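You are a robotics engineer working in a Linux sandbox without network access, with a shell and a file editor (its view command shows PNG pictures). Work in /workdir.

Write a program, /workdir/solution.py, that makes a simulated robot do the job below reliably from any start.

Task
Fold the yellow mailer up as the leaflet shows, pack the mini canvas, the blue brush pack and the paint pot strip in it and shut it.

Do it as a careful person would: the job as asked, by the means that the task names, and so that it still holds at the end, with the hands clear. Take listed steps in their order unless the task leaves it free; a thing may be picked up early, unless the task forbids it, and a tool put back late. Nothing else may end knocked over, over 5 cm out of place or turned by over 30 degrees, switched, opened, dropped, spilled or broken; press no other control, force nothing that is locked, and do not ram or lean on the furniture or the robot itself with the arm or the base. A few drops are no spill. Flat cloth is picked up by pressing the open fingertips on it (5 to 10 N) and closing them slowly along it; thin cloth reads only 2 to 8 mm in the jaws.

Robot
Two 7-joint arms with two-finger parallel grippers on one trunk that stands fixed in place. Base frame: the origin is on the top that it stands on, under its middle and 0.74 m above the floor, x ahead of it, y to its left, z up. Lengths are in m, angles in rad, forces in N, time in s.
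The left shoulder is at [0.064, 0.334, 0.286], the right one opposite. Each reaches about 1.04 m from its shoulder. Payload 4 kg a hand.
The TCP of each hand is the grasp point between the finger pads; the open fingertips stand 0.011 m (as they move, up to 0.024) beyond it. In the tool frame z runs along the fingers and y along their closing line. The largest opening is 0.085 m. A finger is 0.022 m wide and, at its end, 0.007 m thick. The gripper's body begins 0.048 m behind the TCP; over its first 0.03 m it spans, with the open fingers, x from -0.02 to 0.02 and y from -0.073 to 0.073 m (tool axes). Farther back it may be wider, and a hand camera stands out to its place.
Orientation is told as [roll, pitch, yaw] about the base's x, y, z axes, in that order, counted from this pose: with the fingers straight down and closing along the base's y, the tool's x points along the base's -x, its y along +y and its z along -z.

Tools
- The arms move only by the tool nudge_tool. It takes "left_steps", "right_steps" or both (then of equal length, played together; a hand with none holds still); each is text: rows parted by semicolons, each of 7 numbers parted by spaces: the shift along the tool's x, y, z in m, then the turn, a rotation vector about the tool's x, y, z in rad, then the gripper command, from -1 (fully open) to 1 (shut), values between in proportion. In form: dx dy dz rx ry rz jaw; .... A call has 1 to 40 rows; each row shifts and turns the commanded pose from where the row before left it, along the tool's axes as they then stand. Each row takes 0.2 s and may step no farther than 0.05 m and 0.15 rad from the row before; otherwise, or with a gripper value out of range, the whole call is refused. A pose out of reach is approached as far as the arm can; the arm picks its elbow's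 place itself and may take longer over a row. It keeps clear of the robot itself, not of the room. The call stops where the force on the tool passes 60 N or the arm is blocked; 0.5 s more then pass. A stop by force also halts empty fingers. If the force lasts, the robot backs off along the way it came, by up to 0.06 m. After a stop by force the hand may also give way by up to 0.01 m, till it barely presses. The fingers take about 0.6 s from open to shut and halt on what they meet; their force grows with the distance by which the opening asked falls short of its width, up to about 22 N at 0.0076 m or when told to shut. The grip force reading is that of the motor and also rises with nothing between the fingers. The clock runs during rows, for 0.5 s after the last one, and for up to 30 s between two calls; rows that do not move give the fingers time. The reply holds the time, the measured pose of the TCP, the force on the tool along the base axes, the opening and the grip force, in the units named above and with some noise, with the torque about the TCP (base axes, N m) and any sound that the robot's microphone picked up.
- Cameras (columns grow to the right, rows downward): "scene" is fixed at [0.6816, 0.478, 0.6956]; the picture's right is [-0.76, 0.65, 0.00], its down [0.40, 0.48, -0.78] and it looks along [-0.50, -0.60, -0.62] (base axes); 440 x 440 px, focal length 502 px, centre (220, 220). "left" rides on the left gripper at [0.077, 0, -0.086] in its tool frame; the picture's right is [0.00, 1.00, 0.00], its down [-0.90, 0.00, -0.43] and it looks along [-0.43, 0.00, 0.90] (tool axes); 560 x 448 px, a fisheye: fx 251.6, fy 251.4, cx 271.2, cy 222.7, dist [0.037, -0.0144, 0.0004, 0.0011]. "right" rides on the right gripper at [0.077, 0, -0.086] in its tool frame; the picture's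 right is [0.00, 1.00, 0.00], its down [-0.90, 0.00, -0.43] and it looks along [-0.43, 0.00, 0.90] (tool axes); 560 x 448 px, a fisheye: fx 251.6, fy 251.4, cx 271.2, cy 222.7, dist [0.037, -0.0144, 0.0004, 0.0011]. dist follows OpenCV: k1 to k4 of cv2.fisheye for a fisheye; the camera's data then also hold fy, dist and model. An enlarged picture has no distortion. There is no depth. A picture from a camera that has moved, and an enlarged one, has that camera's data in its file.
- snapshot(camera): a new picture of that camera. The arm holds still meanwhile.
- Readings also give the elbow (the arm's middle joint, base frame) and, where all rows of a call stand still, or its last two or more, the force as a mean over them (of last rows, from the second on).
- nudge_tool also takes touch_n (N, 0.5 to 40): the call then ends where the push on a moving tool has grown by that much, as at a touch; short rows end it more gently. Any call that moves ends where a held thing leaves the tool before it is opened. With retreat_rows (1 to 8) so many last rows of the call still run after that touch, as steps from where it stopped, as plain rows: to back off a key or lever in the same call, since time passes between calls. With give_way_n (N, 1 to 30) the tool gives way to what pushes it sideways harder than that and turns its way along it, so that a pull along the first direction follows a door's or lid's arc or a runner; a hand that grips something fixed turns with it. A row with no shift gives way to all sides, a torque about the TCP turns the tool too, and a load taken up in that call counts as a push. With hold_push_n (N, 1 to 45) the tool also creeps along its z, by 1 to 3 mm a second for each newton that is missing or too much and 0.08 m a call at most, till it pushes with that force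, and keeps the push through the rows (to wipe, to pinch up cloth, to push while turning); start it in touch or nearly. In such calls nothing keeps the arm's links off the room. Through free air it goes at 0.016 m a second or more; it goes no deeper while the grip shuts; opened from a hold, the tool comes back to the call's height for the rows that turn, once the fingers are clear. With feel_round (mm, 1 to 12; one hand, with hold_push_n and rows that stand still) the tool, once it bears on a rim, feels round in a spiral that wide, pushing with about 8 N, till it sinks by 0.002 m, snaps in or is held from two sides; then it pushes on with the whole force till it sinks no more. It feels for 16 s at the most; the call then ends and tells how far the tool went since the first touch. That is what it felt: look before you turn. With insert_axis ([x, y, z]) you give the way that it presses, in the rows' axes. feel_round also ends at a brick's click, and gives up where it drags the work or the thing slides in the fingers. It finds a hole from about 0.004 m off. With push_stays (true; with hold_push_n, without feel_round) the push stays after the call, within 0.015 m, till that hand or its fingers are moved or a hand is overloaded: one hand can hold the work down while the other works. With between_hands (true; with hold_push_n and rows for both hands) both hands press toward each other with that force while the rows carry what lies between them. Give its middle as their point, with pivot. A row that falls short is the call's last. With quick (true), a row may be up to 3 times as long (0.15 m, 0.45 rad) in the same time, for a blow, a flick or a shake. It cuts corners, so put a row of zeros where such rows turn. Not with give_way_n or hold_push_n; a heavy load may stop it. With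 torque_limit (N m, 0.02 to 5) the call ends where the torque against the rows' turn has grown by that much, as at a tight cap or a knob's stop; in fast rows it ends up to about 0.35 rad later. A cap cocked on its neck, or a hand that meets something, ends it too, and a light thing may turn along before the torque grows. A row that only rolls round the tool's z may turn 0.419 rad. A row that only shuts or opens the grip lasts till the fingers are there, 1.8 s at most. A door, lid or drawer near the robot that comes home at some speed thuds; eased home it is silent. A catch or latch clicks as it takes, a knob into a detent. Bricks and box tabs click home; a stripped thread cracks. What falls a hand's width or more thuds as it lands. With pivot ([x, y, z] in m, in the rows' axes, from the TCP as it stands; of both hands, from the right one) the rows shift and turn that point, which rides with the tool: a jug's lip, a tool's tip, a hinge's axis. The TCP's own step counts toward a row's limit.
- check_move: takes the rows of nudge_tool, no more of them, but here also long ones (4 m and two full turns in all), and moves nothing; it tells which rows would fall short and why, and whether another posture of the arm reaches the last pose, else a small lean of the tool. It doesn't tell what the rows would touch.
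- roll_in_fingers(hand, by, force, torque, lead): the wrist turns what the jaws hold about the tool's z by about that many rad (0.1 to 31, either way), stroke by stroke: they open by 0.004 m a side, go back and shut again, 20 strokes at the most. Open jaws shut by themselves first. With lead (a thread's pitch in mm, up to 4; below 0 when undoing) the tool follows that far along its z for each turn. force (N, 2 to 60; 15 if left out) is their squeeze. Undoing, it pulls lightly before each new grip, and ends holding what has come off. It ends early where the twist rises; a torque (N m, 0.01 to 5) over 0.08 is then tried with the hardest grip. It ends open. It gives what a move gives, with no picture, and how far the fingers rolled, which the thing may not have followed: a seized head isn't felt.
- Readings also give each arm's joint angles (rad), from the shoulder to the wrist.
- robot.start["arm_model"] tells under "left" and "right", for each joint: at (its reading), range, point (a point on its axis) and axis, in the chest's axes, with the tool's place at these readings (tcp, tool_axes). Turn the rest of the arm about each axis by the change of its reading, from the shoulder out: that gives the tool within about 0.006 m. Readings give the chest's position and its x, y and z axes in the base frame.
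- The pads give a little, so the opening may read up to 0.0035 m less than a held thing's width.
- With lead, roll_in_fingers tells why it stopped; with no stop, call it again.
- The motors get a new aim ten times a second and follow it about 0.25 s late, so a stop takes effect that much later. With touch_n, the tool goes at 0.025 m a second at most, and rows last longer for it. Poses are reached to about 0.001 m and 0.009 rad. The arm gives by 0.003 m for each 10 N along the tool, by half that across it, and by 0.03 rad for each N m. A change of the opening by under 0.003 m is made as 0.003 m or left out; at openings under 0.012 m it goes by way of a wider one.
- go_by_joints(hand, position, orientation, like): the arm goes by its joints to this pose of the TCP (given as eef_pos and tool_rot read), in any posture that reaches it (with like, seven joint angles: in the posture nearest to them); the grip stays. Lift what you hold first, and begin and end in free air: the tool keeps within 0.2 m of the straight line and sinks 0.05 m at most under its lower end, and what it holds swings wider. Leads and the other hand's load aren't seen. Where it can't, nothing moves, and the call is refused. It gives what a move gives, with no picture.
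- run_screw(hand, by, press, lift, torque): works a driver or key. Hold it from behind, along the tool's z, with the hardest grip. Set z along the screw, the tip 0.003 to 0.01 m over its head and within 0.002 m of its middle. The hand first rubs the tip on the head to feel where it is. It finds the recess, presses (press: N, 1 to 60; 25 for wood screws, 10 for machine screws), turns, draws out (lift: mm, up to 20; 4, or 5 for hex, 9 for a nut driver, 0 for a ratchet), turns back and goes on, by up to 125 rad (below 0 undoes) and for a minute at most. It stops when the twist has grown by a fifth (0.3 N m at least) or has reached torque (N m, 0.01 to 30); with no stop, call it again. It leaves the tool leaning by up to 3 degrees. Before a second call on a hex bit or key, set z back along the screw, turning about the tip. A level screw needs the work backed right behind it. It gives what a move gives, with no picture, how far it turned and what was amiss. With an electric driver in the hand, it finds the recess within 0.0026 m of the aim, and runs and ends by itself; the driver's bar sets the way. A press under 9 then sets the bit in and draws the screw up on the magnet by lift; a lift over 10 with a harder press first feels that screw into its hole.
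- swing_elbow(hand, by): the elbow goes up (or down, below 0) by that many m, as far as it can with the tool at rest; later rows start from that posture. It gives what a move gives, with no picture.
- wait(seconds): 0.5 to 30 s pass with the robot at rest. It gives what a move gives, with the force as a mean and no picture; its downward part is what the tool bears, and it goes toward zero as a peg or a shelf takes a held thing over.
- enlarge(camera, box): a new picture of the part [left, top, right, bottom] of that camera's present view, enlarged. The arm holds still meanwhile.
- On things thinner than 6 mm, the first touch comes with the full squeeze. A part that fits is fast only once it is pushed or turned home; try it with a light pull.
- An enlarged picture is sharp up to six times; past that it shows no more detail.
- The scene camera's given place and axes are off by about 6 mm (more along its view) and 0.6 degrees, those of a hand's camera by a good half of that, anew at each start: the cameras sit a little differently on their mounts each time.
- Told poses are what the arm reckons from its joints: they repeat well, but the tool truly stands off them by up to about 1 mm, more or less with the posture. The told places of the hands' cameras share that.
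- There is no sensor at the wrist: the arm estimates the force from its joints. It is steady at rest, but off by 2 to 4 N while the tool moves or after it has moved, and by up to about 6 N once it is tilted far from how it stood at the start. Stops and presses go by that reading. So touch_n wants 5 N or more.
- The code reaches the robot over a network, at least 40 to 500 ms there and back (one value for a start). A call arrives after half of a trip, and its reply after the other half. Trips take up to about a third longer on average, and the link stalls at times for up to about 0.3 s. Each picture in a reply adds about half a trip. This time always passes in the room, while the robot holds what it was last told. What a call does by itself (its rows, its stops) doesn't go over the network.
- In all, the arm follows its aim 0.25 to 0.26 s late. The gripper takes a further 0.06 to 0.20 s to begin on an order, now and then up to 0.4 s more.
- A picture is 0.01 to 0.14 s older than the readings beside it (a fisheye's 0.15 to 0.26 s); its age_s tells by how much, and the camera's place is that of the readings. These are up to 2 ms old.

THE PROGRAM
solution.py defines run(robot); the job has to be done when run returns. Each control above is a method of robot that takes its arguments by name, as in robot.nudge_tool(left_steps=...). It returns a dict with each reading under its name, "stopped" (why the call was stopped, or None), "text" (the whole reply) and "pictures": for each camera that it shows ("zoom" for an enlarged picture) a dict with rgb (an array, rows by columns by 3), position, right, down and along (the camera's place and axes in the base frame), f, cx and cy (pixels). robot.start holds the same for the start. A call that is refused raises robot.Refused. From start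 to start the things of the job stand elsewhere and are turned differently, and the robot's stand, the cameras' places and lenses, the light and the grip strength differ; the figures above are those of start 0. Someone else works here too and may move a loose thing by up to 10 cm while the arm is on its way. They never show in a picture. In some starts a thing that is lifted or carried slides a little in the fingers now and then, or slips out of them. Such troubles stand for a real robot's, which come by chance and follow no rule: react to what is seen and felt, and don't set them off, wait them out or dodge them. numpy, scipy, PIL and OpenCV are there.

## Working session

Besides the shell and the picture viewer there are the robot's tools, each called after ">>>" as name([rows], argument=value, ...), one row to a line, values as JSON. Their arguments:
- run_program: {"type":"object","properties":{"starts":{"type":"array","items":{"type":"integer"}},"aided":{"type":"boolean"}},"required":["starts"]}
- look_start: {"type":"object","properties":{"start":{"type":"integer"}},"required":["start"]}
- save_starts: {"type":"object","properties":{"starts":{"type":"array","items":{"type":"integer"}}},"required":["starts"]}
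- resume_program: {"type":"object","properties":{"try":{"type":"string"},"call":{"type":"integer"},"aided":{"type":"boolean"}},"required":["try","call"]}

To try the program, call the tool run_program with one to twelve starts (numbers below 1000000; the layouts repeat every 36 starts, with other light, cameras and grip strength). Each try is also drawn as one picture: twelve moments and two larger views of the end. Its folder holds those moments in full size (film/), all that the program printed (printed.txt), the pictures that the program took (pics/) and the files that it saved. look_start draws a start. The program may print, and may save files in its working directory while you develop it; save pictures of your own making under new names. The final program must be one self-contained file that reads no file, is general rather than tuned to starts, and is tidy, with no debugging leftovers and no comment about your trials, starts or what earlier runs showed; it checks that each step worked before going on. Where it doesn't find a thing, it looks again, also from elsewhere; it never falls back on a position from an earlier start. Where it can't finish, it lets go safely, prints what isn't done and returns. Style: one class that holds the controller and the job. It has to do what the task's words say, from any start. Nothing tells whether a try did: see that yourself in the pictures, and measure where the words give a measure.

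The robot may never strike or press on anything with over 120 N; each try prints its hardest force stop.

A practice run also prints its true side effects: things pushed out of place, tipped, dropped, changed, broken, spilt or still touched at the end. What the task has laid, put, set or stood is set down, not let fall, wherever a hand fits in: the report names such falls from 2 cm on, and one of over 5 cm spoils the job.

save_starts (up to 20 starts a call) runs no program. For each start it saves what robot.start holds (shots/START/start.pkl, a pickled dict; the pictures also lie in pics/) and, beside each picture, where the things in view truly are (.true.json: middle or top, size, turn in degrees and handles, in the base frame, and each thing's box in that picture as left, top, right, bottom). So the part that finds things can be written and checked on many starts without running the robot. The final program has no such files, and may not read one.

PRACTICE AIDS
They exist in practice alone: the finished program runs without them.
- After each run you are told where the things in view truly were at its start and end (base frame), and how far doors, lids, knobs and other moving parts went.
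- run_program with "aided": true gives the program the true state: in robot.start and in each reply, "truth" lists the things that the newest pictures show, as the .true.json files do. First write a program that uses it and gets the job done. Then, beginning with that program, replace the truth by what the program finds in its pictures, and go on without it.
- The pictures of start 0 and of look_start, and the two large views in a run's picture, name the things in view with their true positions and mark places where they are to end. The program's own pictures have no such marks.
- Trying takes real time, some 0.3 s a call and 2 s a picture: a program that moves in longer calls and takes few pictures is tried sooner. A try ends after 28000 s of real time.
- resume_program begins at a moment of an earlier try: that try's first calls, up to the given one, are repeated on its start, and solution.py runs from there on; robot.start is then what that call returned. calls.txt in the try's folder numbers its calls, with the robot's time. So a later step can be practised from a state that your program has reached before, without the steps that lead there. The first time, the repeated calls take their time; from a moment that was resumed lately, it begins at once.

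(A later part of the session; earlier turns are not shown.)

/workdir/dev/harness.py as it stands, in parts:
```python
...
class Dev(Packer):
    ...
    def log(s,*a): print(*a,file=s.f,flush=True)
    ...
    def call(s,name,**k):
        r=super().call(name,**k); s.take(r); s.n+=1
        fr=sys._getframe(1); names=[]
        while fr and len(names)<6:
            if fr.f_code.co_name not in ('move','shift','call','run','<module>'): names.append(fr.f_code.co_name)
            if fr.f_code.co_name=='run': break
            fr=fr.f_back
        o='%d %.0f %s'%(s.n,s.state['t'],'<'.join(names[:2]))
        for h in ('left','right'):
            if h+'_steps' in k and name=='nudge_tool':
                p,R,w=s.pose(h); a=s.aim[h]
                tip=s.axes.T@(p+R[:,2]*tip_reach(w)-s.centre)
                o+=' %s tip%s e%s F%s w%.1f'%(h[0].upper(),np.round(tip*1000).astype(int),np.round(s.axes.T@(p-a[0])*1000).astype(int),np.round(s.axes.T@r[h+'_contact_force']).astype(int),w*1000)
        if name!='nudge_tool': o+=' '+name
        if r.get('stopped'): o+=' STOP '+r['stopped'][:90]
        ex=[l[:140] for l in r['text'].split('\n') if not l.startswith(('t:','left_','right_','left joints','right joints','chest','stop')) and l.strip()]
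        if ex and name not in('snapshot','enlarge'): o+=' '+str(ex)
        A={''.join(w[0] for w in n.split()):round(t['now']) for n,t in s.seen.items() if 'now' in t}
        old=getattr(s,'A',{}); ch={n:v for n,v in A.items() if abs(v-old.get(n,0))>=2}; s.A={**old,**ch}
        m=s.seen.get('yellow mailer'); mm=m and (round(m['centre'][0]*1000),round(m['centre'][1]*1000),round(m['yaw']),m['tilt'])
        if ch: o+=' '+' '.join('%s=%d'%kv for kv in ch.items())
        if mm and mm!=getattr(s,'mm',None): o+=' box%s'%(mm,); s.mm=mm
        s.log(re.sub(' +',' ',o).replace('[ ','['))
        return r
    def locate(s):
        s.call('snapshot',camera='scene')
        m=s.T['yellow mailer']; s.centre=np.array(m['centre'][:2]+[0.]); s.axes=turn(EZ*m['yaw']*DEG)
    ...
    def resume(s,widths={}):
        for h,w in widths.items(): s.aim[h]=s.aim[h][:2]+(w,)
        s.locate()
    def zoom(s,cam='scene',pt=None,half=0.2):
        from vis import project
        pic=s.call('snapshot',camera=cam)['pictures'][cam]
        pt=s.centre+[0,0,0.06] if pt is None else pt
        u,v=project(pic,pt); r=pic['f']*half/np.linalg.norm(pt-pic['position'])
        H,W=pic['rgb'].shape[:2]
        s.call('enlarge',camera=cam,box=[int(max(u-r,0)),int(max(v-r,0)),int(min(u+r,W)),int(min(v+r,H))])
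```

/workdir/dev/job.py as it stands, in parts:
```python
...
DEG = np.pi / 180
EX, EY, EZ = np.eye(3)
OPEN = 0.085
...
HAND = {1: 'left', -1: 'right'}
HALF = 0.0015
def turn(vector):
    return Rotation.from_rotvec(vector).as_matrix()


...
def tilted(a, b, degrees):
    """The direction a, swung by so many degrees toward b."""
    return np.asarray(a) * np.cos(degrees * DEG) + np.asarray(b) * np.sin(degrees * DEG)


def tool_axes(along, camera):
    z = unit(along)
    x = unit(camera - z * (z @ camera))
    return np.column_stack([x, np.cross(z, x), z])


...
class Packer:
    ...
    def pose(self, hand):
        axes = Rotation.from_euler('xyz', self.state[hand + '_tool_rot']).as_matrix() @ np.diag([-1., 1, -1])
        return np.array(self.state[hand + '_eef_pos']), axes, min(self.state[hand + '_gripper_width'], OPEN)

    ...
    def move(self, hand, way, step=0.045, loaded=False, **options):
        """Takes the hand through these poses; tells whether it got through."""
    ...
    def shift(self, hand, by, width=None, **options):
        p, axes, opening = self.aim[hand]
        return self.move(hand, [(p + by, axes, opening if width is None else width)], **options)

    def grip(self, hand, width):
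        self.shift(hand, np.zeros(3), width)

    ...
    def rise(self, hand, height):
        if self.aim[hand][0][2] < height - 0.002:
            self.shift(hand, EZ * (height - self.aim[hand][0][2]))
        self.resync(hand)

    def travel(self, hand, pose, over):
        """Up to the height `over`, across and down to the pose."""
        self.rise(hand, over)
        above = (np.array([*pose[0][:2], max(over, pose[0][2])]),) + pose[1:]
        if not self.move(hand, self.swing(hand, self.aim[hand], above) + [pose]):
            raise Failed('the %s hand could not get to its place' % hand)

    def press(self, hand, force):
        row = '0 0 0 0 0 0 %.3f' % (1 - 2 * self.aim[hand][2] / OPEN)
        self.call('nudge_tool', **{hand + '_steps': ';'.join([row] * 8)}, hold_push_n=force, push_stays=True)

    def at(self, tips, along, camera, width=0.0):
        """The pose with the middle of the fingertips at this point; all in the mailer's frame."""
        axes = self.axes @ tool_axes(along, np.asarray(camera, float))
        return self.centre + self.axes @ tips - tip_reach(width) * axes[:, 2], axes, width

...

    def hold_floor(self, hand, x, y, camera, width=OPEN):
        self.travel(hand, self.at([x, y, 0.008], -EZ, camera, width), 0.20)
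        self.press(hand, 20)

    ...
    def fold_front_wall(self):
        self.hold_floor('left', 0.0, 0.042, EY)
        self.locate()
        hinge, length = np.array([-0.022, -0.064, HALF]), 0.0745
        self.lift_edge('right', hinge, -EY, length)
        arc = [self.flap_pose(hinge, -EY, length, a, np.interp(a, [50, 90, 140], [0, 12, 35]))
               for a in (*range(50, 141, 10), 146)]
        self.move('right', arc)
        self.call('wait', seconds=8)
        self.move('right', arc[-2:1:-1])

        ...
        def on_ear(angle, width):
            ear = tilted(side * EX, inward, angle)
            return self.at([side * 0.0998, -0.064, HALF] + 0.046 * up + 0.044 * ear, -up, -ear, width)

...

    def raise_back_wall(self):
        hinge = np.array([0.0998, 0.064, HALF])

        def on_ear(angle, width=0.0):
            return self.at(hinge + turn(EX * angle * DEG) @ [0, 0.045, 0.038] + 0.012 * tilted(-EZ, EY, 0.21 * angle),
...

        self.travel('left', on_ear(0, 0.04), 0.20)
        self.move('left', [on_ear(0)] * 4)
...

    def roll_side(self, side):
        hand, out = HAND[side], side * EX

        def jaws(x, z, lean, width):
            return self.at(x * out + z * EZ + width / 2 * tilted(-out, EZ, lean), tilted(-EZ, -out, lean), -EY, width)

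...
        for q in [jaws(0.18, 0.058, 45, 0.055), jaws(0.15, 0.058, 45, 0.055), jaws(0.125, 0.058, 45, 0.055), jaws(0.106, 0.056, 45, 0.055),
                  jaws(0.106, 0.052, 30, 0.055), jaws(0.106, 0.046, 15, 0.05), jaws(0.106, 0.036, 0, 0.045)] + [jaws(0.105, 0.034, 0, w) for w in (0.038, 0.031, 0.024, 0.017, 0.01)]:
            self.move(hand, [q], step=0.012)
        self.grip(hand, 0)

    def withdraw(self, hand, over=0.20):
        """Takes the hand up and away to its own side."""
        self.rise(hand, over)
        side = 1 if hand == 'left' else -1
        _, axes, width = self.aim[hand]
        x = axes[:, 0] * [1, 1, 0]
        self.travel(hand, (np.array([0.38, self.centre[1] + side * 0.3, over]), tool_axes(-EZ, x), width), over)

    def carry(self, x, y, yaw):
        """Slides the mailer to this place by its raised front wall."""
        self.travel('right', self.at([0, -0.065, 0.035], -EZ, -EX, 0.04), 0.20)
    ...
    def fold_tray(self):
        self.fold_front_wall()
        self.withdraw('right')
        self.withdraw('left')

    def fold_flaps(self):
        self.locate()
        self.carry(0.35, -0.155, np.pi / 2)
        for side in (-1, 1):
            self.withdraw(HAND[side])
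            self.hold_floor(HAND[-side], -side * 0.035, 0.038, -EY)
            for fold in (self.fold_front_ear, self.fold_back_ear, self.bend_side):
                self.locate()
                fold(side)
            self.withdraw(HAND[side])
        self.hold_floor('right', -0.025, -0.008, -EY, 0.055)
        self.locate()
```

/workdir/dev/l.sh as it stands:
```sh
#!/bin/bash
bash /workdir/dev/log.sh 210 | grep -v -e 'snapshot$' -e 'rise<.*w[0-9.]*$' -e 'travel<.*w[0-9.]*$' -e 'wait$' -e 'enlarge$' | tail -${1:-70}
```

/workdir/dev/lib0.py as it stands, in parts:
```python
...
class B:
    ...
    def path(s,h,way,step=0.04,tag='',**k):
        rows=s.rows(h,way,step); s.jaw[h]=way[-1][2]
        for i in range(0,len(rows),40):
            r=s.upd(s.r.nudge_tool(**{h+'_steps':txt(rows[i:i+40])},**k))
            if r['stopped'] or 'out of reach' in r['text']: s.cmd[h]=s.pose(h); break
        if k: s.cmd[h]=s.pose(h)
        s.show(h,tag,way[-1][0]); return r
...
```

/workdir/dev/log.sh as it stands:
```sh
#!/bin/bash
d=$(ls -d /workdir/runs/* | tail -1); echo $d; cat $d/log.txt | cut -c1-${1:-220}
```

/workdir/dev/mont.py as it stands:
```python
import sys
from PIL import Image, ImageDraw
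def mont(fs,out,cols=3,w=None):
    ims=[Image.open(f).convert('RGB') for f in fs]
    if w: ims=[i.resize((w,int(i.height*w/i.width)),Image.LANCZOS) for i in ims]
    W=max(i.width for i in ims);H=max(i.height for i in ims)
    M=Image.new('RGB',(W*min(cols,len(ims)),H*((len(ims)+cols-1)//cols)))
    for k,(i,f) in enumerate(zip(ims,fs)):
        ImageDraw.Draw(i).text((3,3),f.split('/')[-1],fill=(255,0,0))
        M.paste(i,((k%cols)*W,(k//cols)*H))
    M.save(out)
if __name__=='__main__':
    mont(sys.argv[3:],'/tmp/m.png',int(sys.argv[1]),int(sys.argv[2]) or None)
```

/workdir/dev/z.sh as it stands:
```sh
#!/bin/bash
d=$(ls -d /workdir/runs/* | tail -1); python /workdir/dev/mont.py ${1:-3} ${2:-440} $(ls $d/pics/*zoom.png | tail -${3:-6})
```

View /tmp/m.png

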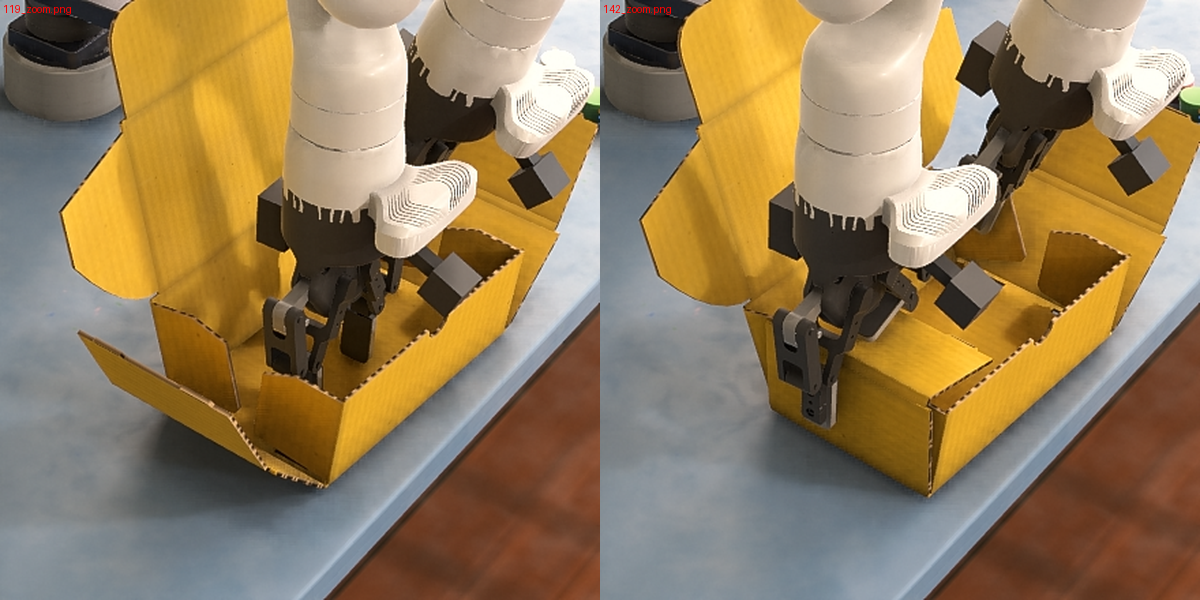

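```bash
cd /workdir; python - <<'E'
s=open('dev/job.py').read()
s=s.replace("for a in (*range(50, 141, 10), 146)]","for a in (*range(50, 141, 10), 153)]")
s=s.replace('''[0, 0.045, 0.038] + 0.012 * tilted(-EZ, EY, 0.21 * angle),
                           tilted(-EZ, EY, 0.21 * angle), -EY, width)''','''[0, 0.052, 0.052] + 0.006 * tilted(-EZ, EY, angle / 6),
                           tilted(-EZ, EY, angle / 6), -EY, width)''')
s=s.replace('''        self.move('left', [on_ear(a) for a in (*range(5, 91, 5), 91)])''','''        for b in range(0, 90, 15):
            self.move('left', [on_ear(a) for a in range(b + 5, b + 16, 5)])''')
s=s.replace("def hold_floor(self, hand, x, y, camera, width=OPEN):","def hold_floor(self, hand, x, y, camera, width=OPEN, force=20):").replace("self.press(hand, 20)","self.press(hand, force)")
s=s.replace("self.hold_floor('right', -0.025, -0.008, -EY, 0.055)","self.hold_floor('right', -0.025, -0.008, -EY, 0.055, 28)")
open('dev/job.py','w').write(s)
h=open('dev/harness.py').read()
h=h.replace("p,R,w=s.pose(h); a=s.aim[h]","p,R,w=s.pose(h); a=sys._getframe(1).f_locals.get('part',[s.aim[h]])[-1]")
open('dev/harness.py','w').write(h)
E
cat > solution.py <<'E'
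import sys; sys.path.insert(0,'/workdir/dev')
from harness import *
def run(robot):
    s=Dev(robot)
    s.travel('right',(np.array([0.42,-0.5,0.3]),tool_axes(-EZ,EX),0),0.3)
    s.locate()
    s.fold_tray()
    s.fold_flaps()
    s.raise_back_wall()
    s.zoom()
    s.withdraw('right')
    s.locate()
    s.roll_side(-1)
    s.zoom()
E
```

```text
(no output)
```

>>> run_program(starts=[19], aided=true)

```text
start 19: the program ran to its end; ended at 257 s after 116 calls; force stops 0; side effects: kit box right back ear is still touched; kit box left side is still touched; kit box left inner is still touched; picture: runs/024_start19/film.png
truly, at the start (base frame, m): yellow mailer middle [0.353, -0.167, 0.002], turned 97.0 degrees; mini canvas middle [0.088, 0.072, 0.008], turned -94.0 degrees; yellow mailer inside top [0.349, -0.168, 0.003], turned 97.0 degrees; blue brush pack middle [0.246, -0.636, 0.008], turned -137.0 degrees; paint pot strip middle [0.355, 0.215, 0.009], turned 149.0 degrees; yellow mailer right outer wall middle [0.336, -0.027, 0.002], turned to -0.0 degrees (shut 90.0, open 0.0); yellow mailer right front ear middle [0.437, -0.027, 0.002], turned to -0.0 degrees (shut 90.0, open 0.0); yellow mailer right wall top middle [0.331, 0.013, 0.002], turned to 0.0 degrees (shut 90.0, open 0.0); yellow mailer right inner wall middle [0.327, 0.053, 0.002], turned to 0.0 degrees (shut 90.0, open 0.0); yellow mailer front wall middle [0.454, -0.155, 0.002], turned to 0.0 degrees (shut 90.0, open 0.0); yellow mailer right back ear middle [0.238, -0.051, 0.002], turned to 0.0 degrees (shut 90.0, open 0.0); yellow mailer back wall middle [0.252, -0.179, 0.002], turned to -0.0 degrees (shut 90.0, open 0.0); yellow mailer right lid wing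 middle [0.138, -0.072, 0.002], turned to 0.0 degrees (shut 90.0, open 0.0); yellow mailer left front ear middle [0.468, -0.283, 0.002], turned to -0.0 degrees (shut 90.0, open 0.0); yellow mailer left outer wall middle [0.37, -0.307, 0.002], turned to -0.0 degrees (shut 90.0, open 0.0); yellow mailer lid middle [0.153, -0.191, 0.002], turned to -0.0 degrees (shut 90.0, open 0.0)
truly, at the end (base frame, m): yellow mailer middle [0.353, -0.164, 0.002], turned 87.0 degrees; mini canvas middle [0.088, 0.072, 0.008], turned -94.0 degrees; yellow mailer inside top [0.349, -0.164, 0.004], turned 87.0 degrees; blue brush pack middle [0.246, -0.636, 0.008], turned -137.0 degrees; paint pot strip middle [0.355, 0.215, 0.009], turned 149.0 degrees; yellow mailer left inner wall middle [0.348, -0.261, 0.042], turned to 110.7 degrees (shut 90.0, open 0.0); yellow mailer left outer wall middle [0.347, -0.267, 0.04], turned to 90.0 degrees (shut 90.0, open 0.0); yellow mailer left wall top middle [0.347, -0.264, 0.078], turned to 69.3 degrees (shut 90.0, open 0.0); yellow mailer left back ear middle [0.308, -0.261, 0.041], turned to 90.0 degrees (shut 90.0, open 0.0); yellow mailer right back ear middle [0.319, -0.06, 0.042], turned to 86.7 degrees (shut 90.0, open 0.0); yellow mailer left front ear middle [0.385, -0.266, 0.04], turned to 89.6 degrees (shut 90.0, open 0.0); yellow mailer right outer wall middle [0.361, -0.032, 0.027], turned to 40.7 degrees (shut 90.0, open 0.0); yellow mailer right front ear middle [0.397, -0.066, 0.041], turned to 89.0 degrees (shut 90.0, open 0.0); yellow mailer right wall top middle [0.362, -0.001, 0.054], turned to 1.0 degrees (shut 90.0, open 0.0); yellow mailer right inner wall middle [0.363, 0.022, 0.086], turned to 13.5 degrees (shut 90.0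, open 0.0); yellow mailer right lid wing middle [0.278, -0.039, 0.138], turned to 0.1 degrees (shut 90.0, open 0.0)
truly, parts that move: yellow mailer right outer wall turns from 90 (shut) to 0 (open) degrees: -0 at the start, -0 to 83.3 on the way, 40.7 at the end; yellow mailer right front ear turns from 90 (shut) to 0 (open) degrees: -0 at the start, -26.7 to 156.2 on the way, 89 at the end; yellow mailer right wall top turns from 90 (shut) to 0 (open) degrees: 0 at the start, 0 to 14.7 on the way, 1 at the end; yellow mailer right inner wall turns from 90 (shut) to 0 (open) degrees: 0 at the start, 0 to 20.4 on the way, 13.5 at the end; yellow mailer front wall turns from 90 (shut) to 0 (open) degrees: 0 at the start, 0 to 146.2 on the way, 85.9 at the end; yellow mailer right back ear turns from 90 (shut) to 0 (open) degrees: 0 at the start, 0 to 166 on the way, 86.7 at the end; yellow mailer back wall turns from 90 (shut) to 0 (open) degrees: -0 at the start, -0 to 84.2 on the way, 82.2 at the end; yellow mailer right lid wing turns from 90 (shut) to 0 (open) degrees: 0 at the start, 0 to 0.1 on the way, 0.1 at the end
```

```bash
bash /workdir/dev/l.sh 100 | grep -v -e lift_edge -e fold_back_ear; bash /workdir/dev/z.sh 2 600
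```

```text
/workdir/runs/024_start19
1 1 rise<travel R tip[454 -599 290] e[-1 0 1] F[1 0 0] w85.0 box(353, -167, 97, 0)
2 7 travel R tip[421 -501 276] e[1 0 1] F[2 0 0] w0.0
5 12 press<hold_floor L tip[-1 42 2] e[-1 0 -6] F[7 3 20] w85.0 box(353, -168, 97, 0)
10 23 fold_front_wall<fold_tray R tip[-21 -22 33] e[1 -4 8] F[2 -9 17] w0.0 fw=144 lfe=-16 rfe=-16
11 32 fold_front_wall<fold_tray wait fw=146 lfe=-27 rfe=-27
12 34 fold_front_wall<fold_tray R tip[-21 -100 58] e[1 0 0] F[0 -1 0] w0.0 fw=86 lfe=-12 rfe=-12
20 53 carry<fold_flaps R tip[0 -64 36] e[0 0 1] F[-1 -2 0] w2.8 fw=90 box(354, -168, 97, 0)
21 55 carry<fold_flaps R tip[0 -63 36] e[0 1 1] F[-1 -1 0] w3.1 box(350, -155, 90, 0)
22 56 carry<fold_flaps R tip[1 -64 37] e[1 0 2] F[0 -1 1] w40.0 fw=86
26 71 press<hold_floor L tip[34 37 2] e[-1 -1 -6] F[6 4 20] w85.0
29 79 fold_front_ear<fold_flaps R tip[-144 -67 46] e[0 0 -1] F[0 0 0] w4.0 lfe=-1
30 86 fold_front_ear<fold_flaps R tip[-60 -51 47] e[-1 0 -1] F[0 -1 1] w4.7 lfe=155 fw=84
31 92 fold_front_ear<fold_flaps wait box(350, -156, 90, 0)
32 95 fold_front_ear<fold_flaps R tip[-101 -24 50] e[-1 0 -1] F[2 -1 0] w4.0 lfe=89
33 96 fold_front_ear<fold_flaps R tip[-101 -24 49] e[-1 -1 -1] F[2 0 0] w24.8
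47 125 bend_side<fold_flaps R tip[-111 1 53] e[1 1 -1] F[-2 0 -1] w0.0 lwt=1 low=88 liw=18 box(351, -152, 90, 0)
49 130 bend_side<fold_flaps R tip[-220 0 60] e[0 0 0] F[1 -1 -1] w0.0 low=44
56 145 press<hold_floor R tip[-36 39 2] e[-1 1 -6] F[0 1 20] w85.0
58 149 travel<fold_front_ear L tip[144 -67 47] e[1 1 0] F[0 0 1] w30.7 rfe=-9
59 151 fold_front_ear<fold_flaps L tip[144 -67 48] e[1 0 0] F[0 0 1] w5.6 rfe=-2 fw=86
60 158 fold_front_ear<fold_flaps L tip[61 -50 50] e[2 1 1] F[3 3 4] w3.1 rfe=156 box(351, -152, 91, 0)
62 167 fold_front_ear<fold_flaps L tip[100 -23 51] e[0 0 1] F[0 0 1] w2.8 rfe=89
63 168 fold_front_ear<fold_flaps L tip[101 -23 50] e[1 0 0] F[1 0 2] w24.8
77 198 bend_side<fold_flaps L tip[111 0 53] e[-1 0 0] F[7 2 0] w0.0 rwt=1 row=83 riw=14 low=42 box(351, -161, 90, 0)
79 203 bend_side<fold_flaps L tip[220 0 59] e[0 0 -1] F[2 1 -1] w0.0 row=42
84 212 press<hold_floor R tip[-25 -8 2] e[0 0 -7] F[-1 3 28] w60.1
87 219 raise_back_wall L tip[101 116 46] e[1 0 -1] F[0 0 1] w2.8 rbe=89
88 220 raise_back_wall L tip[102 103 55] e[2 2 -4] F[0 4 -4] w3.1 bw=10 box(352, -160, 89, 0)
89 222 raise_back_wall L tip[102 89 63] e[2 5 -4] F[2 8 -1] w3.1 bw=22 box(353, -160, 89, 0)
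90 223 raise_back_wall L tip[102 70 68] e[2 5 -1] F[3 8 2] w3.1 rbe=91 bw=37
91 224 raise_back_wall L tip[102 50 67] e[2 4 0] F[5 5 4] w3.1 bw=53
92 226 raise_back_wall L tip[101 31 60] e[1 2 1] F[4 6 6] w3.1 bw=69
93 227 raise_back_wall L tip[101 15 49] e[1 1 1] F[3 3 7] w3.1 bw=84
96 229 rise<withdraw R tip[-20 -9 22] e[-3 0 -158] F[1 0 0] w55.2 STOP stopped in row 2 (right hand): the held thing left the tool; the commanded pose is now the rbe=87 bw=82 box(353, -165, 87, 1)
97 230 rise<withdraw R tip[-17 -8 180] e[0 1 0] F[1 -1 0] w55.2 box(351, -165, 86, 0)
101 237 travel<roll_side R tip[-254 0 81] e[1 0 0] F[0 1 -1] w55.2 box(351, -165, 86, 1)
102 240 roll_side R tip[-159 0 77] e[1 0 -1] F[1 -1 -1] w55.2 liw=20 low=68 box(351, -165, 86, 0)
103 241 roll_side R tip[-129 0 77] e[1 0 -1] F[-1 0 -1] w55.2 low=85 box(351, -165, 85, 0)
104 242 roll_side R tip[-105 0 78] e[1 0 1] F[-2 -1 0] w56.1 lwt=10 liw=32 low=91 lfe=94 box(352, -162, 86, 0)
105 244 roll_side R tip[-86 -1 77] e[0 -1 1] F[-2 -2 2] w58.0 lwt=20 liw=42 lbe=98 lfe=106 box(353, -161, 87, 0)
106 245 roll_side R tip[-81 -1 68] e[1 -1 1] F[-2 0 3] w58.9 lwt=46 box(353, -162, 87, 0)
107 246 roll_side R tip[-80 0 53] e[2 0 0] F[1 0 3] w50.5 lwt=76 liw=44 lbe=95 lfe=92 box(353, -163, 87, 0)
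108 248 roll_side R tip[-81 -1 38] e[2 -1 1] F[1 -1 2] w45.6 liw=65 lwt=74 lbe=92 lfe=90 box(354, -164, 87, 0)
109 249 roll_side R tip[-85 0 34] e[1 0 0] F[1 0 0] w38.1 liw=73 low=89 lbe=90 box(353, -163, 87, 0)
110 250 roll_side R tip[-88 0 34] e[1 0 0] F[1 0 0] w31.9 liw=80 box(353, -164, 87, 0)
111 252 roll_side R tip[-91 0 34] e[2 0 0] F[0 -1 -2] w25.1 liw=88 lwt=72
112 253 roll_side R tip[-94 0 34] e[2 0 0] F[0 0 0] w17.7 liw=98 box(353, -163, 87, 0)
113 255 roll_side R tip[-98 0 34] e[2 0 0] F[3 0 0] w13.3 liw=105 box(353, -165, 87, 0)
114 256 grip<roll_side R tip[-99 0 34] e[1 0 0] F[2 0 0] w9.6 liw=111 lwt=69 box(353, -164, 87, 0)
```

View /tmp/m.png

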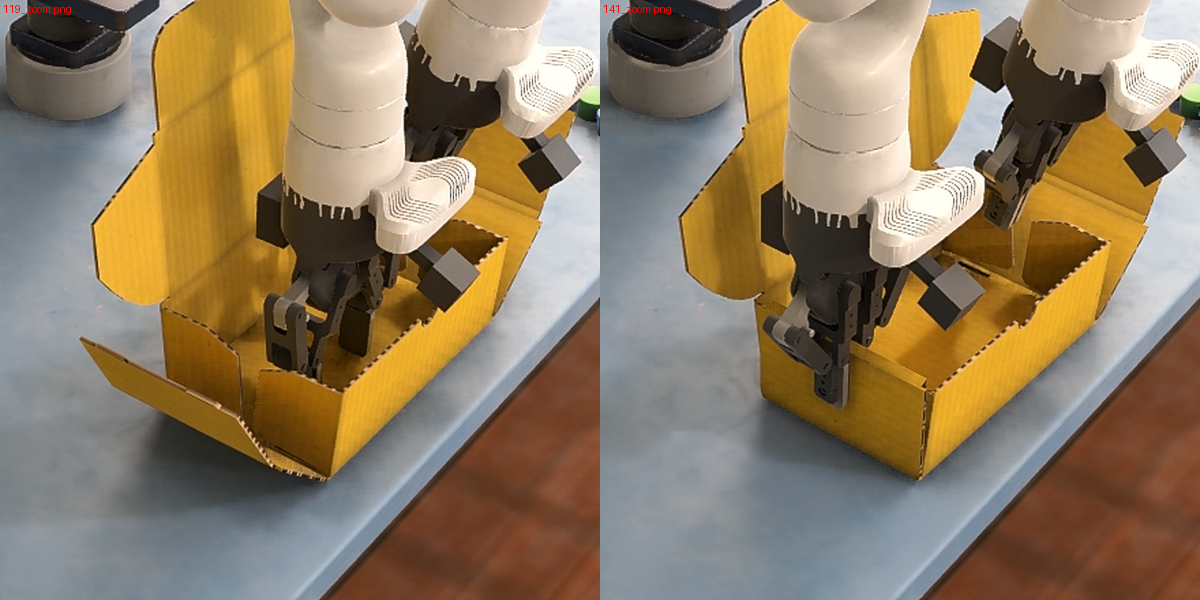

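```bash
cd /workdir; cat > solution.py <<'E'
import sys; sys.path.insert(0,'/workdir/dev')
from harness import *
def run(robot):
    s=Dev(robot)
    s.resume({'right':0,'left':0})
    for k in range(5): s.shift('right',-EZ*0.002)
    s.locate()
    for k in range(3): s.shift('left',-EZ*0.002)
    s.locate()
    s.grip('right',0.02); s.grip('right',0.035)
    s.locate()
    s.zoom()
E
```

```text
(no output)
```

>>> resume_program(try="024_start19", call=114, aided=true)

```text
start 19: the program ran to its end; ended at 268 s after 16 calls; force stops 0; side effects: kit box right back ear is still touched; picture: runs/025_start19/film.png
truly, at the start (base frame, m): yellow mailer middle [0.353, -0.167, 0.002], turned 97.0 degrees; mini canvas middle [0.088, 0.072, 0.008], turned -94.0 degrees; yellow mailer inside top [0.349, -0.168, 0.003], turned 97.0 degrees; blue brush pack middle [0.246, -0.636, 0.008], turned -137.0 degrees; paint pot strip middle [0.355, 0.215, 0.009], turned 149.0 degrees; yellow mailer right outer wall middle [0.336, -0.027, 0.002], turned to -0.0 degrees (shut 90.0, open 0.0); yellow mailer right front ear middle [0.437, -0.027, 0.002], turned to -0.0 degrees (shut 90.0, open 0.0); yellow mailer right wall top middle [0.331, 0.013, 0.002], turned to 0.0 degrees (shut 90.0, open 0.0); yellow mailer right inner wall middle [0.327, 0.053, 0.002], turned to 0.0 degrees (shut 90.0, open 0.0); yellow mailer front wall middle [0.454, -0.155, 0.002], turned to 0.0 degrees (shut 90.0, open 0.0); yellow mailer right back ear middle [0.238, -0.051, 0.002], turned to 0.0 degrees (shut 90.0, open 0.0); yellow mailer back wall middle [0.252, -0.179, 0.002], turned to -0.0 degrees (shut 90.0, open 0.0); yellow mailer right lid wing middle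 [0.138, -0.072, 0.002], turned to 0.0 degrees (shut 90.0, open 0.0); yellow mailer left front ear middle [0.468, -0.283, 0.002], turned to -0.0 degrees (shut 90.0, open 0.0); yellow mailer left outer wall middle [0.37, -0.307, 0.002], turned to -0.0 degrees (shut 90.0, open 0.0); yellow mailer lid middle [0.153, -0.191, 0.002], turned to -0.0 degrees (shut 90.0, open 0.0)
truly, at the end (base frame, m): yellow mailer middle [0.353, -0.164, 0.002], turned 87.0 degrees; mini canvas middle [0.088, 0.072, 0.008], turned -94.0 degrees; yellow mailer inside top [0.349, -0.163, 0.003], turned 87.0 degrees; blue brush pack middle [0.246, -0.636, 0.008], turned -137.0 degrees; paint pot strip middle [0.355, 0.215, 0.009], turned 149.0 degrees; yellow mailer left inner wall middle [0.348, -0.26, 0.042], turned to 107.7 degrees (shut 90.0, open 0.0); yellow mailer left outer wall middle [0.348, -0.267, 0.039], turned to 89.8 degrees (shut 90.0, open 0.0); yellow mailer left wall top middle [0.348, -0.264, 0.078], turned to 71.5 degrees (shut 90.0, open 0.0); yellow mailer left back ear middle [0.309, -0.262, 0.041], turned to 89.6 degrees (shut 90.0, open 0.0); yellow mailer right back ear middle [0.32, -0.061, 0.041], turned to 87.5 degrees (shut 90.0, open 0.0); yellow mailer left front ear middle [0.386, -0.266, 0.04], turned to 89.6 degrees (shut 90.0, open 0.0); yellow mailer right outer wall middle [0.36, -0.032, 0.026], turned to 40.7 degrees (shut 90.0, open 0.0); yellow mailer right front ear middle [0.396, -0.065, 0.04], turned to 89.0 degrees (shut 90.0, open 0.0); yellow mailer right wall top middle [0.362, -0.001, 0.053], turned to 1.0 degrees (shut 90.0, open 0.0); yellow mailer right inner wall middle [0.363, 0.022, 0.085], turned to 13.4 degrees (shut 90.0, open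 0.0); yellow mailer right lid wing middle [0.281, -0.039, 0.138], turned to 0.1 degrees (shut 90.0, open 0.0)
truly, parts that move: yellow mailer right outer wall turns from 90 (shut) to 0 (open) degrees: -0 at the start, -0 to 83.3 on the way, 40.7 at the end; yellow mailer right front ear turns from 90 (shut) to 0 (open) degrees: -0 at the start, -26.7 to 156.2 on the way, 89 at the end; yellow mailer right wall top turns from 90 (shut) to 0 (open) degrees: 0 at the start, 0 to 14.7 on the way, 1 at the end; yellow mailer right inner wall turns from 90 (shut) to 0 (open) degrees: 0 at the start, 0 to 20.4 on the way, 13.4 at the end; yellow mailer front wall turns from 90 (shut) to 0 (open) degrees: 0 at the start, 0 to 146.2 on the way, 85.9 at the end; yellow mailer right back ear turns from 90 (shut) to 0 (open) degrees: 0 at the start, 0 to 166 on the way, 87.5 at the end; yellow mailer back wall turns from 90 (shut) to 0 (open) degrees: -0 at the start, -0 to 84.2 on the way, 82.2 at the end; yellow mailer right lid wing turns from 90 (shut) to 0 (open) degrees: 0 at the start, 0 to 0.1 on the way, 0.1 at the end
```

```bash
bash /workdir/dev/l.sh 100
```

```text
/workdir/runs/025_start19
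1 256 locate<resume snapshot liw=111 low=90 lwt=69 lbe=90 rbe=87 lfe=90 row=41 rfe=89 riw=14 box(353, -164, 87, 0)
2 257 R tip[-100 3 34] e[0 0 2] F[1 0 5] w9.6
3 258 R tip[-100 3 34] e[0 0 4] F[1 1 11] w9.6
4 259 R tip[-100 3 34] e[0 0 6] F[0 2 16] w9.6
5 260 R tip[-100 3 33] e[0 0 8] F[1 3 22] w9.6
6 261 R tip[-100 3 32] e[0 -1 8] F[0 3 22] w9.6
8 262 L tip[103 20 50] e[0 0 1] F[2 0 2] w2.8
9 263 L tip[103 20 50] e[0 0 3] F[2 1 5] w3.1 liw=109 lwt=71
10 264 L tip[102 20 50] e[0 0 5] F[3 1 8] w3.1
12 266 grip R tip[-100 3 32] e[0 -1 8] F[0 0 0] w19.5
13 267 grip R tip[-100 3 33] e[0 -1 8] F[0 0 0] w35.7
```

```bash
cd /workdir; cat > solution.py <<'E'
import sys; sys.path.insert(0,'/workdir/dev')
from harness import *
def run(robot):
    s=Dev(robot)
    s.resume({'right':0.035,'left':0})
    s.grip('left',0.03); s.rise('left',0.15); s.withdraw('left')
    s.rise('right',0.11); s.locate()
    s.travel('right',s.at([-0.06,0,0.13],tilted(-EZ,-EX,0),-EX),0.15)
    s.zoom('right',s.centre+s.axes@[-0.097,0,0.02],0.09)
    s.travel('right',s.at([-0.1,-0.005,0.085],-EZ,-EY),0.15)
    for k in range(8): s.shift('right',-EZ*0.002)
    s.log(s.state['text'], s.state.keys())
    s.rise('right',0.11); s.locate()
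    s.travel('right',s.at([0.0,0,0.13],tilted(-EZ,-EX,0),EX),0.15)
    s.zoom('right',s.centre+s.axes@[-0.097,0,0.02],0.09)
    s.zoom()
E
```

```text
(no output)
```

>>> resume_program(try="025_start19", call=128, aided=true)

```text
start 19: the program ran to its end; ended at 301 s after 28 calls; force stops 0; side effects: none; picture: runs/026_start19/film.png
truly, at the start (base frame, m): yellow mailer middle [0.353, -0.167, 0.002], turned 97.0 degrees; mini canvas middle [0.088, 0.072, 0.008], turned -94.0 degrees; yellow mailer inside top [0.349, -0.168, 0.003], turned 97.0 degrees; blue brush pack middle [0.246, -0.636, 0.008], turned -137.0 degrees; paint pot strip middle [0.355, 0.215, 0.009], turned 149.0 degrees; yellow mailer right outer wall middle [0.336, -0.027, 0.002], turned to -0.0 degrees (shut 90.0, open 0.0); yellow mailer right front ear middle [0.437, -0.027, 0.002], turned to -0.0 degrees (shut 90.0, open 0.0); yellow mailer right wall top middle [0.331, 0.013, 0.002], turned to 0.0 degrees (shut 90.0, open 0.0); yellow mailer right inner wall middle [0.327, 0.053, 0.002], turned to 0.0 degrees (shut 90.0, open 0.0); yellow mailer front wall middle [0.454, -0.155, 0.002], turned to 0.0 degrees (shut 90.0, open 0.0); yellow mailer right back ear middle [0.238, -0.051, 0.002], turned to 0.0 degrees (shut 90.0, open 0.0); yellow mailer back wall middle [0.252, -0.179, 0.002], turned to -0.0 degrees (shut 90.0, open 0.0); yellow mailer right lid wing middle [0.138, -0.072, 0.002], turned to 0.0 degrees (shut 90.0, open 0.0); yellow mailer left front ear middle [0.468, -0.283, 0.002], turned to -0.0 degrees (shut 90.0, open 0.0); yellow mailer left outer wall middle [0.37, -0.307, 0.002], turned to -0.0 degrees (shut 90.0, open 0.0);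 yellow mailer lid middle [0.153, -0.191, 0.002], turned to -0.0 degrees (shut 90.0, open 0.0)
truly, at the end (base frame, m): yellow mailer middle [0.353, -0.164, 0.002], turned 87.0 degrees; yellow mailer inside top [0.349, -0.164, 0.003], turned 87.0 degrees; blue brush pack middle [0.246, -0.636, 0.008], turned -137.0 degrees; paint pot strip middle [0.355, 0.215, 0.009], turned 149.0 degrees; yellow mailer lid middle [0.279, -0.16, 0.139], turned to 0.0 degrees (shut 90.0, open 0.0); yellow mailer tuck flap middle [0.272, -0.159, 0.235], turned to 0.0 degrees (shut 90.0, open 0.0); yellow mailer left wall top middle [0.348, -0.264, 0.077], turned to 80.4 degrees (shut 90.0, open 0.0); yellow mailer front wall middle [0.419, -0.167, 0.039], turned to 88.0 degrees (shut 90.0, open 0.0); yellow mailer back wall middle [0.287, -0.16, 0.039], turned to 85.7 degrees (shut 90.0, open 0.0); yellow mailer left lid wing middle [0.273, -0.28, 0.139], turned to 0.1 degrees (shut 90.0, open 0.0); yellow mailer right lid wing middle [0.286, -0.04, 0.139], turned to 0.1 degrees (shut 90.0, open 0.0); yellow mailer left inner wall middle [0.348, -0.26, 0.041], turned to 99.0 degrees (shut 90.0, open 0.0); yellow mailer left outer wall middle [0.348, -0.267, 0.039], turned to 89.7 degrees (shut 90.0, open 0.0); yellow mailer left back ear middle [0.31, -0.262, 0.04], turned to 89.6 degrees (shut 90.0, open 0.0); yellow mailer left front ear middle [0.384, -0.266, 0.039], turned to 89.6 degrees (shut 90.0, open 0.0); yellow mailer right front ear middle [0.395, -0.065, 0.039], turned to 89.0 degrees (shut 90.0, open 0.0)
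truly, parts that move: yellow mailer right outer wall turns from 90 (shut) to 0 (open) degrees: -0 at the start, -0 to 40.7 on the way, 40.7 at the end; yellow mailer right front ear turns from 90 (shut) to 0 (open) degrees: -0 at the start, -0 to 89 on the way, 89 at the end; yellow mailer right wall top turns from 90 (shut) to 0 (open) degrees: 0 at the start, 0 to 1 on the way, 1 at the end; yellow mailer right inner wall turns from 90 (shut) to 0 (open) degrees: 0 at the start, 0 to 13.5 on the way, 13.4 at the end; yellow mailer front wall turns from 90 (shut) to 0 (open) degrees: 0 at the start, 0 to 88 on the way, 88 at the end; yellow mailer right back ear turns from 90 (shut) to 0 (open) degrees: 0 at the start, 0 to 87.6 on the way, 87.4 at the end; yellow mailer back wall turns from 90 (shut) to 0 (open) degrees: -0 at the start, -0 to 85.7 on the way, 85.7 at the end; yellow mailer right lid wing turns from 90 (shut) to 0 (open) degrees: 0 at the start, 0 to 0.1 on the way, 0.1 at the end
```

```bash
bash /workdir/dev/l.sh 100;  bash /workdir/dev/z.sh 3 440
```

```text
/workdir/runs/026_start19
1 268 locate<resume snapshot liw=108 low=90 lwt=72 lbe=90 rbe=88 lfe=90 row=41 rfe=89 riw=13 box(353, -164, 87, 0)
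2 269 grip L tip[102 19 50] e[0 0 0] F[1 1 -1] w30.1
3 271 rise L tip[103 20 123] e[1 1 -4] F[0 0 2] w30.1 bw=83
4 272 rise<withdraw L tip[103 20 177] e[0 0 0] F[2 1 1] w30.1 fw=86
6 275 rise R tip[-100 3 79] e[0 0 -8] F[1 -1 0] w35.7
9 280 travel R tip[-60 0 129] e[0 0 -1] F[0 0 0] w0.0
12 285 travel R tip[-100 -5 84] e[0 0 -1] F[1 1 0] w0.0
13 286 R tip[-100 -5 83] e[0 0 0] F[1 -1 1] w0.0
14 287 R tip[-100 -5 80] e[0 0 -1] F[0 -1 0] w0.0
15 288 R tip[-100 -5 79] e[0 0 0] F[0 -1 3] w0.0
16 288 R tip[-100 -5 79] e[0 0 2] F[0 -1 6] w0.0
17 289 R tip[-100 -5 79] e[0 0 4] F[1 0 11] w0.0
18 290 R tip[-100 -5 78] e[0 0 5] F[1 1 16] w0.0 lwt=76 liw=104
19 291 R tip[-100 -5 78] e[0 0 7] F[0 2 18] w0.0 lwt=80 liw=100
20 292 R tip[-100 -5 78] e[0 0 9] F[1 2 23] w0.0 ['heard: click, click'] fw=88
t: 292.0
left_eef_pos: [0.379, 0.1353, 0.1998]
left_tool_rot: [0.0, -0.004, 3.136]
left_contact_force: [-1.5, 1.2, 1.1]
left_wrist_torque: [0.05, -0.22, -0.07]
left_gripper_width: 0.0301
left_grip_force: 0.1
left_joint angles: [0.684, 0.281, 0.178, 1.904, -0.061, 0.965, -0.471]
left_elbow: [0.155, 0.2601, 0.6901]
right_eef_pos: [0.3529, -0.264, 0.1023]
right_tool_rot: [-0.003, 0.002, 3.089]
right_contact_force: [-1.9, 0.7, 23.4]
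right_wrist_torque: [0.12, 0.2, -0.02]
right_gripper_width: 0.0
right_grip_force: 10.3
right_joint angles: [0.461, 0.344, 0.309, 2.278, -0.206, 0.543, -0.047]
right_elbow: [0.1911, -0.2711, 0.6811]
right joints allow a turn about the tool's z of: [4.189, -4.712]
chest position: [-0.0001, -0.0002, 0.2856]
chest axes: [[1.0, 0.0, 0.0003], [0.0, 1.0, -0.0002], [-0.0003, 0.0002, 1.0]]
heard: click, click dict_keys(['stopped', 'text', 't', 'left_eef_pos', 'left_tool_rot', 'left_contact_force', 'left_wrist_torque', 'left_gripper_width', 'left_grip_force', 'left_joint angles', 'left_elbow', 'ri
21 293 rise R tip[-101 -4 85] e[-1 1 0] F[2 0 -1] w0.0 bw=86
24 299 travel R tip[0 0 130] e[0 0 0] F[0 -1 1] w0.0
```

View /tmp/m.png

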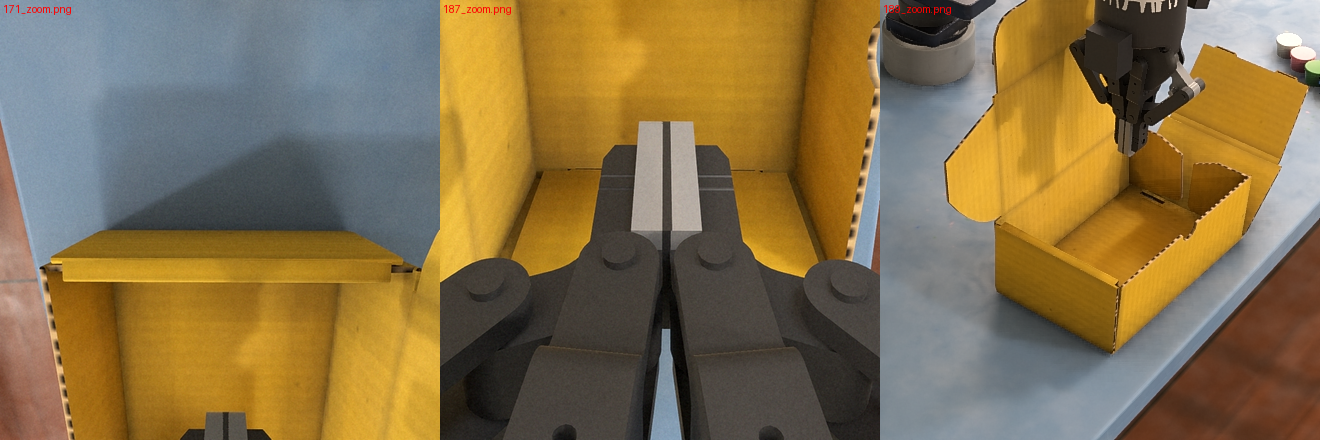

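```bash
cd /workdir; python - <<'E'
s=open('dev/job.py').read()
a=s.index("    def raise_back_wall"); b=s.index("    def withdraw")
s=s[:a]+'''    def raise_back_wall(self):
        """Pulls the wall up by the corner of its ear, which turns in the pinch, and keeps hold of it."""
        def on_ear(angle, width=0.0):
            along = tilted(-EZ, EY, angle / 6)
            corner = [0.0998, 0.064, HALF] + turn(EX * angle * DEG) @ [0, 0.052, 0.052]
            return self.at(corner + 0.006 * along, along, -EY, width)

        self.travel('left', on_ear(0, 0.04), 0.20)
        self.move('left', [on_ear(0)] * 4)
        self.move('left', [on_ear(a) for a in (*range(4, 97, 4), 97)])

    def roll_side(self, side):
        """One finger raises the outer wall, the other rolls the inner wall over the ears and down."""
        hand, out = HAND[side], side * EX

        def jaws(x, z, lean, width):
            return self.at(x * out + z * EZ + width / 2 * tilted(-out, EZ, lean), tilted(-EZ, -out, lean), -EY, width)

        self.travel(hand, jaws(0.275, 0.062, 45, 0.055), 0.24)
        self.move(hand, [jaws(0.15, 0.058, 45, 0.055), jaws(0.108, 0.056, 45, 0.055), jaws(0.108, 0.052, 30, 0.055),
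                         jaws(0.107, 0.046, 15, 0.05), jaws(0.106, 0.038, 0, 0.045)], step=0.008)
        self.move(hand, [jaws(0.105, z, 0, w) for z, w in zip(np.linspace(0.038, 0.032, 6), (0.038, 0.031, 0.024, 0.017, 0.01, 0))])
        self.grip(hand, 0)
        self.grip(hand, 0.03)

    def press_tabs(self, side):
        hand = HAND[side]
        self.shift(hand, EZ * 0.06)
        self.grip(hand, 0)
        self.move(hand, [self.at([side * 0.099, 0, z], -EZ, -EY) for z in (0.092, 0.082)])
        self.press(hand, 28)

'''+s[b:]
s=s.replace("self.carry(0.35, -0.155, np.pi / 2)","self.carry(0.345, -0.145, np.pi / 2)")
open('dev/job.py','w').write(s)
E
cat > solution.py <<'E'
import sys; sys.path.insert(0,'/workdir/dev')
from harness import *
def run(robot):
    s=Dev(robot)
    s.resume({'right':0.055,'left':0})
    s.raise_back_wall()
    s.withdraw('right')
    s.locate()
    s.roll_side(-1)
    s.locate()
    s.press_tabs(-1)
    s.grip('left',0.03); s.withdraw('left')
    s.locate()
    s.roll_side(1)
    s.locate()
    s.press_tabs(1)
    s.withdraw('left'); s.withdraw('right')
    s.zoom()
E
```

```text
(no output)
```

>>> resume_program(try="024_start19", call=84, aided=true)

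```text
start 19: the program ran to its end; ended at 290 s after 42 calls; force stops 0; side effects: none; picture: runs/027_start19/film.png
truly, at the start (base frame, m): yellow mailer middle [0.353, -0.167, 0.002], turned 97.0 degrees; mini canvas middle [0.088, 0.072, 0.008], turned -94.0 degrees; yellow mailer inside top [0.349, -0.168, 0.003], turned 97.0 degrees; blue brush pack middle [0.246, -0.636, 0.008], turned -137.0 degrees; paint pot strip middle [0.355, 0.215, 0.009], turned 149.0 degrees; yellow mailer right outer wall middle [0.336, -0.027, 0.002], turned to -0.0 degrees (shut 90.0, open 0.0); yellow mailer right front ear middle [0.437, -0.027, 0.002], turned to -0.0 degrees (shut 90.0, open 0.0); yellow mailer right wall top middle [0.331, 0.013, 0.002], turned to 0.0 degrees (shut 90.0, open 0.0); yellow mailer right inner wall middle [0.327, 0.053, 0.002], turned to 0.0 degrees (shut 90.0, open 0.0); yellow mailer front wall middle [0.454, -0.155, 0.002], turned to 0.0 degrees (shut 90.0, open 0.0); yellow mailer right back ear middle [0.238, -0.051, 0.002], turned to 0.0 degrees (shut 90.0, open 0.0); yellow mailer back wall middle [0.252, -0.179, 0.002], turned to -0.0 degrees (shut 90.0, open 0.0); yellow mailer right lid wing middle [0.138, -0.072, 0.002], turned to 0.0 degrees (shut 90.0, open 0.0); yellow mailer left front ear middle [0.468, -0.283, 0.002], turned to -0.0 degrees (shut 90.0, open 0.0); yellow mailer left outer wall middle [0.37, -0.307, 0.002], turned to -0.0 degrees (shut 90.0, open 0.0); yellow mailer lid middle [0.153, -0.191, 0.002], turned to -0.0 degrees (shut 90.0, open 0.0)
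truly, at the end (base frame, m): yellow mailer middle [0.337, -0.163, 0.045], turned 86.0 degrees; mini canvas middle [0.088, 0.072, 0.008], turned -94.0 degrees; yellow mailer inside top [0.333, -0.162, 0.043], turned 86.0 degrees; blue brush pack middle [0.246, -0.636, 0.008], turned -137.0 degrees; paint pot strip middle [0.355, 0.215, 0.009], turned 149.0 degrees; yellow mailer right wall top middle [0.308, -0.009, 0.089], turned to 54.5 degrees (shut 90.0, open 0.0); yellow mailer left wall top middle [0.285, -0.31, 0.09], turned to 54.1 degrees (shut 90.0, open 0.0); yellow mailer right inner wall middle [0.287, -0.036, 0.11], turned to 34.5 degrees (shut 90.0, open 0.0); yellow mailer right outer wall middle [0.327, -0.034, 0.066], turned to 49.7 degrees (shut 90.0, open 0.0); yellow mailer right front ear middle [0.347, -0.064, 0.098], turned to 91.6 degrees (shut 90.0, open 0.0); yellow mailer left front ear middle [0.332, -0.262, 0.098], turned to 90.5 degrees (shut 90.0, open 0.0); yellow mailer left outer wall middle [0.308, -0.288, 0.066], turned to 49.9 degrees (shut 90.0, open 0.0); yellow mailer left inner wall middle [0.27, -0.279, 0.109], turned to 37.7 degrees (shut 90.0, open 0.0); yellow mailer right back ear middle [0.261, -0.057, 0.031], turned to 90.8 degrees (shut 90.0, open 0.0); yellow mailer left back ear middle [0.246, -0.255, 0.031], turned to 91.0 degrees (shut 90.0, open 0.0); yellow mailer front wall middle [0.361, -0.164, 0.117], turned to 86.4 degrees (shut 90.0, open 0.0)
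truly, parts that move: yellow mailer right outer wall turns from 90 (shut) to 0 (open) degrees: -0 at the start, -0 to 90.3 on the way, 49.7 at the end; yellow mailer right front ear turns from 90 (shut) to 0 (open) degrees: -0 at the start, -26.7 to 156.2 on the way, 91.6 at the end; yellow mailer right wall top turns from 90 (shut) to 0 (open) degrees: 0 at the start, 0 to 98.8 on the way, 54.5 at the end; yellow mailer right inner wall turns from 90 (shut) to 0 (open) degrees: 0 at the start, 0 to 66.9 on the way, 34.5 at the end; yellow mailer front wall turns from 90 (shut) to 0 (open) degrees: 0 at the start, 0 to 146.2 on the way, 86.4 at the end; yellow mailer right back ear turns from 90 (shut) to 0 (open) degrees: 0 at the start, 0 to 166 on the way, 90.8 at the end; yellow mailer back wall turns from 90 (shut) to 0 (open) degrees: -0 at the start, -0 to 91.1 on the way, 42.3 at the end; yellow mailer right lid wing turns from 90 (shut) to 0 (open) degrees: 0 at the start, 0 to 0.1 on the way, 0.1 at the end
```

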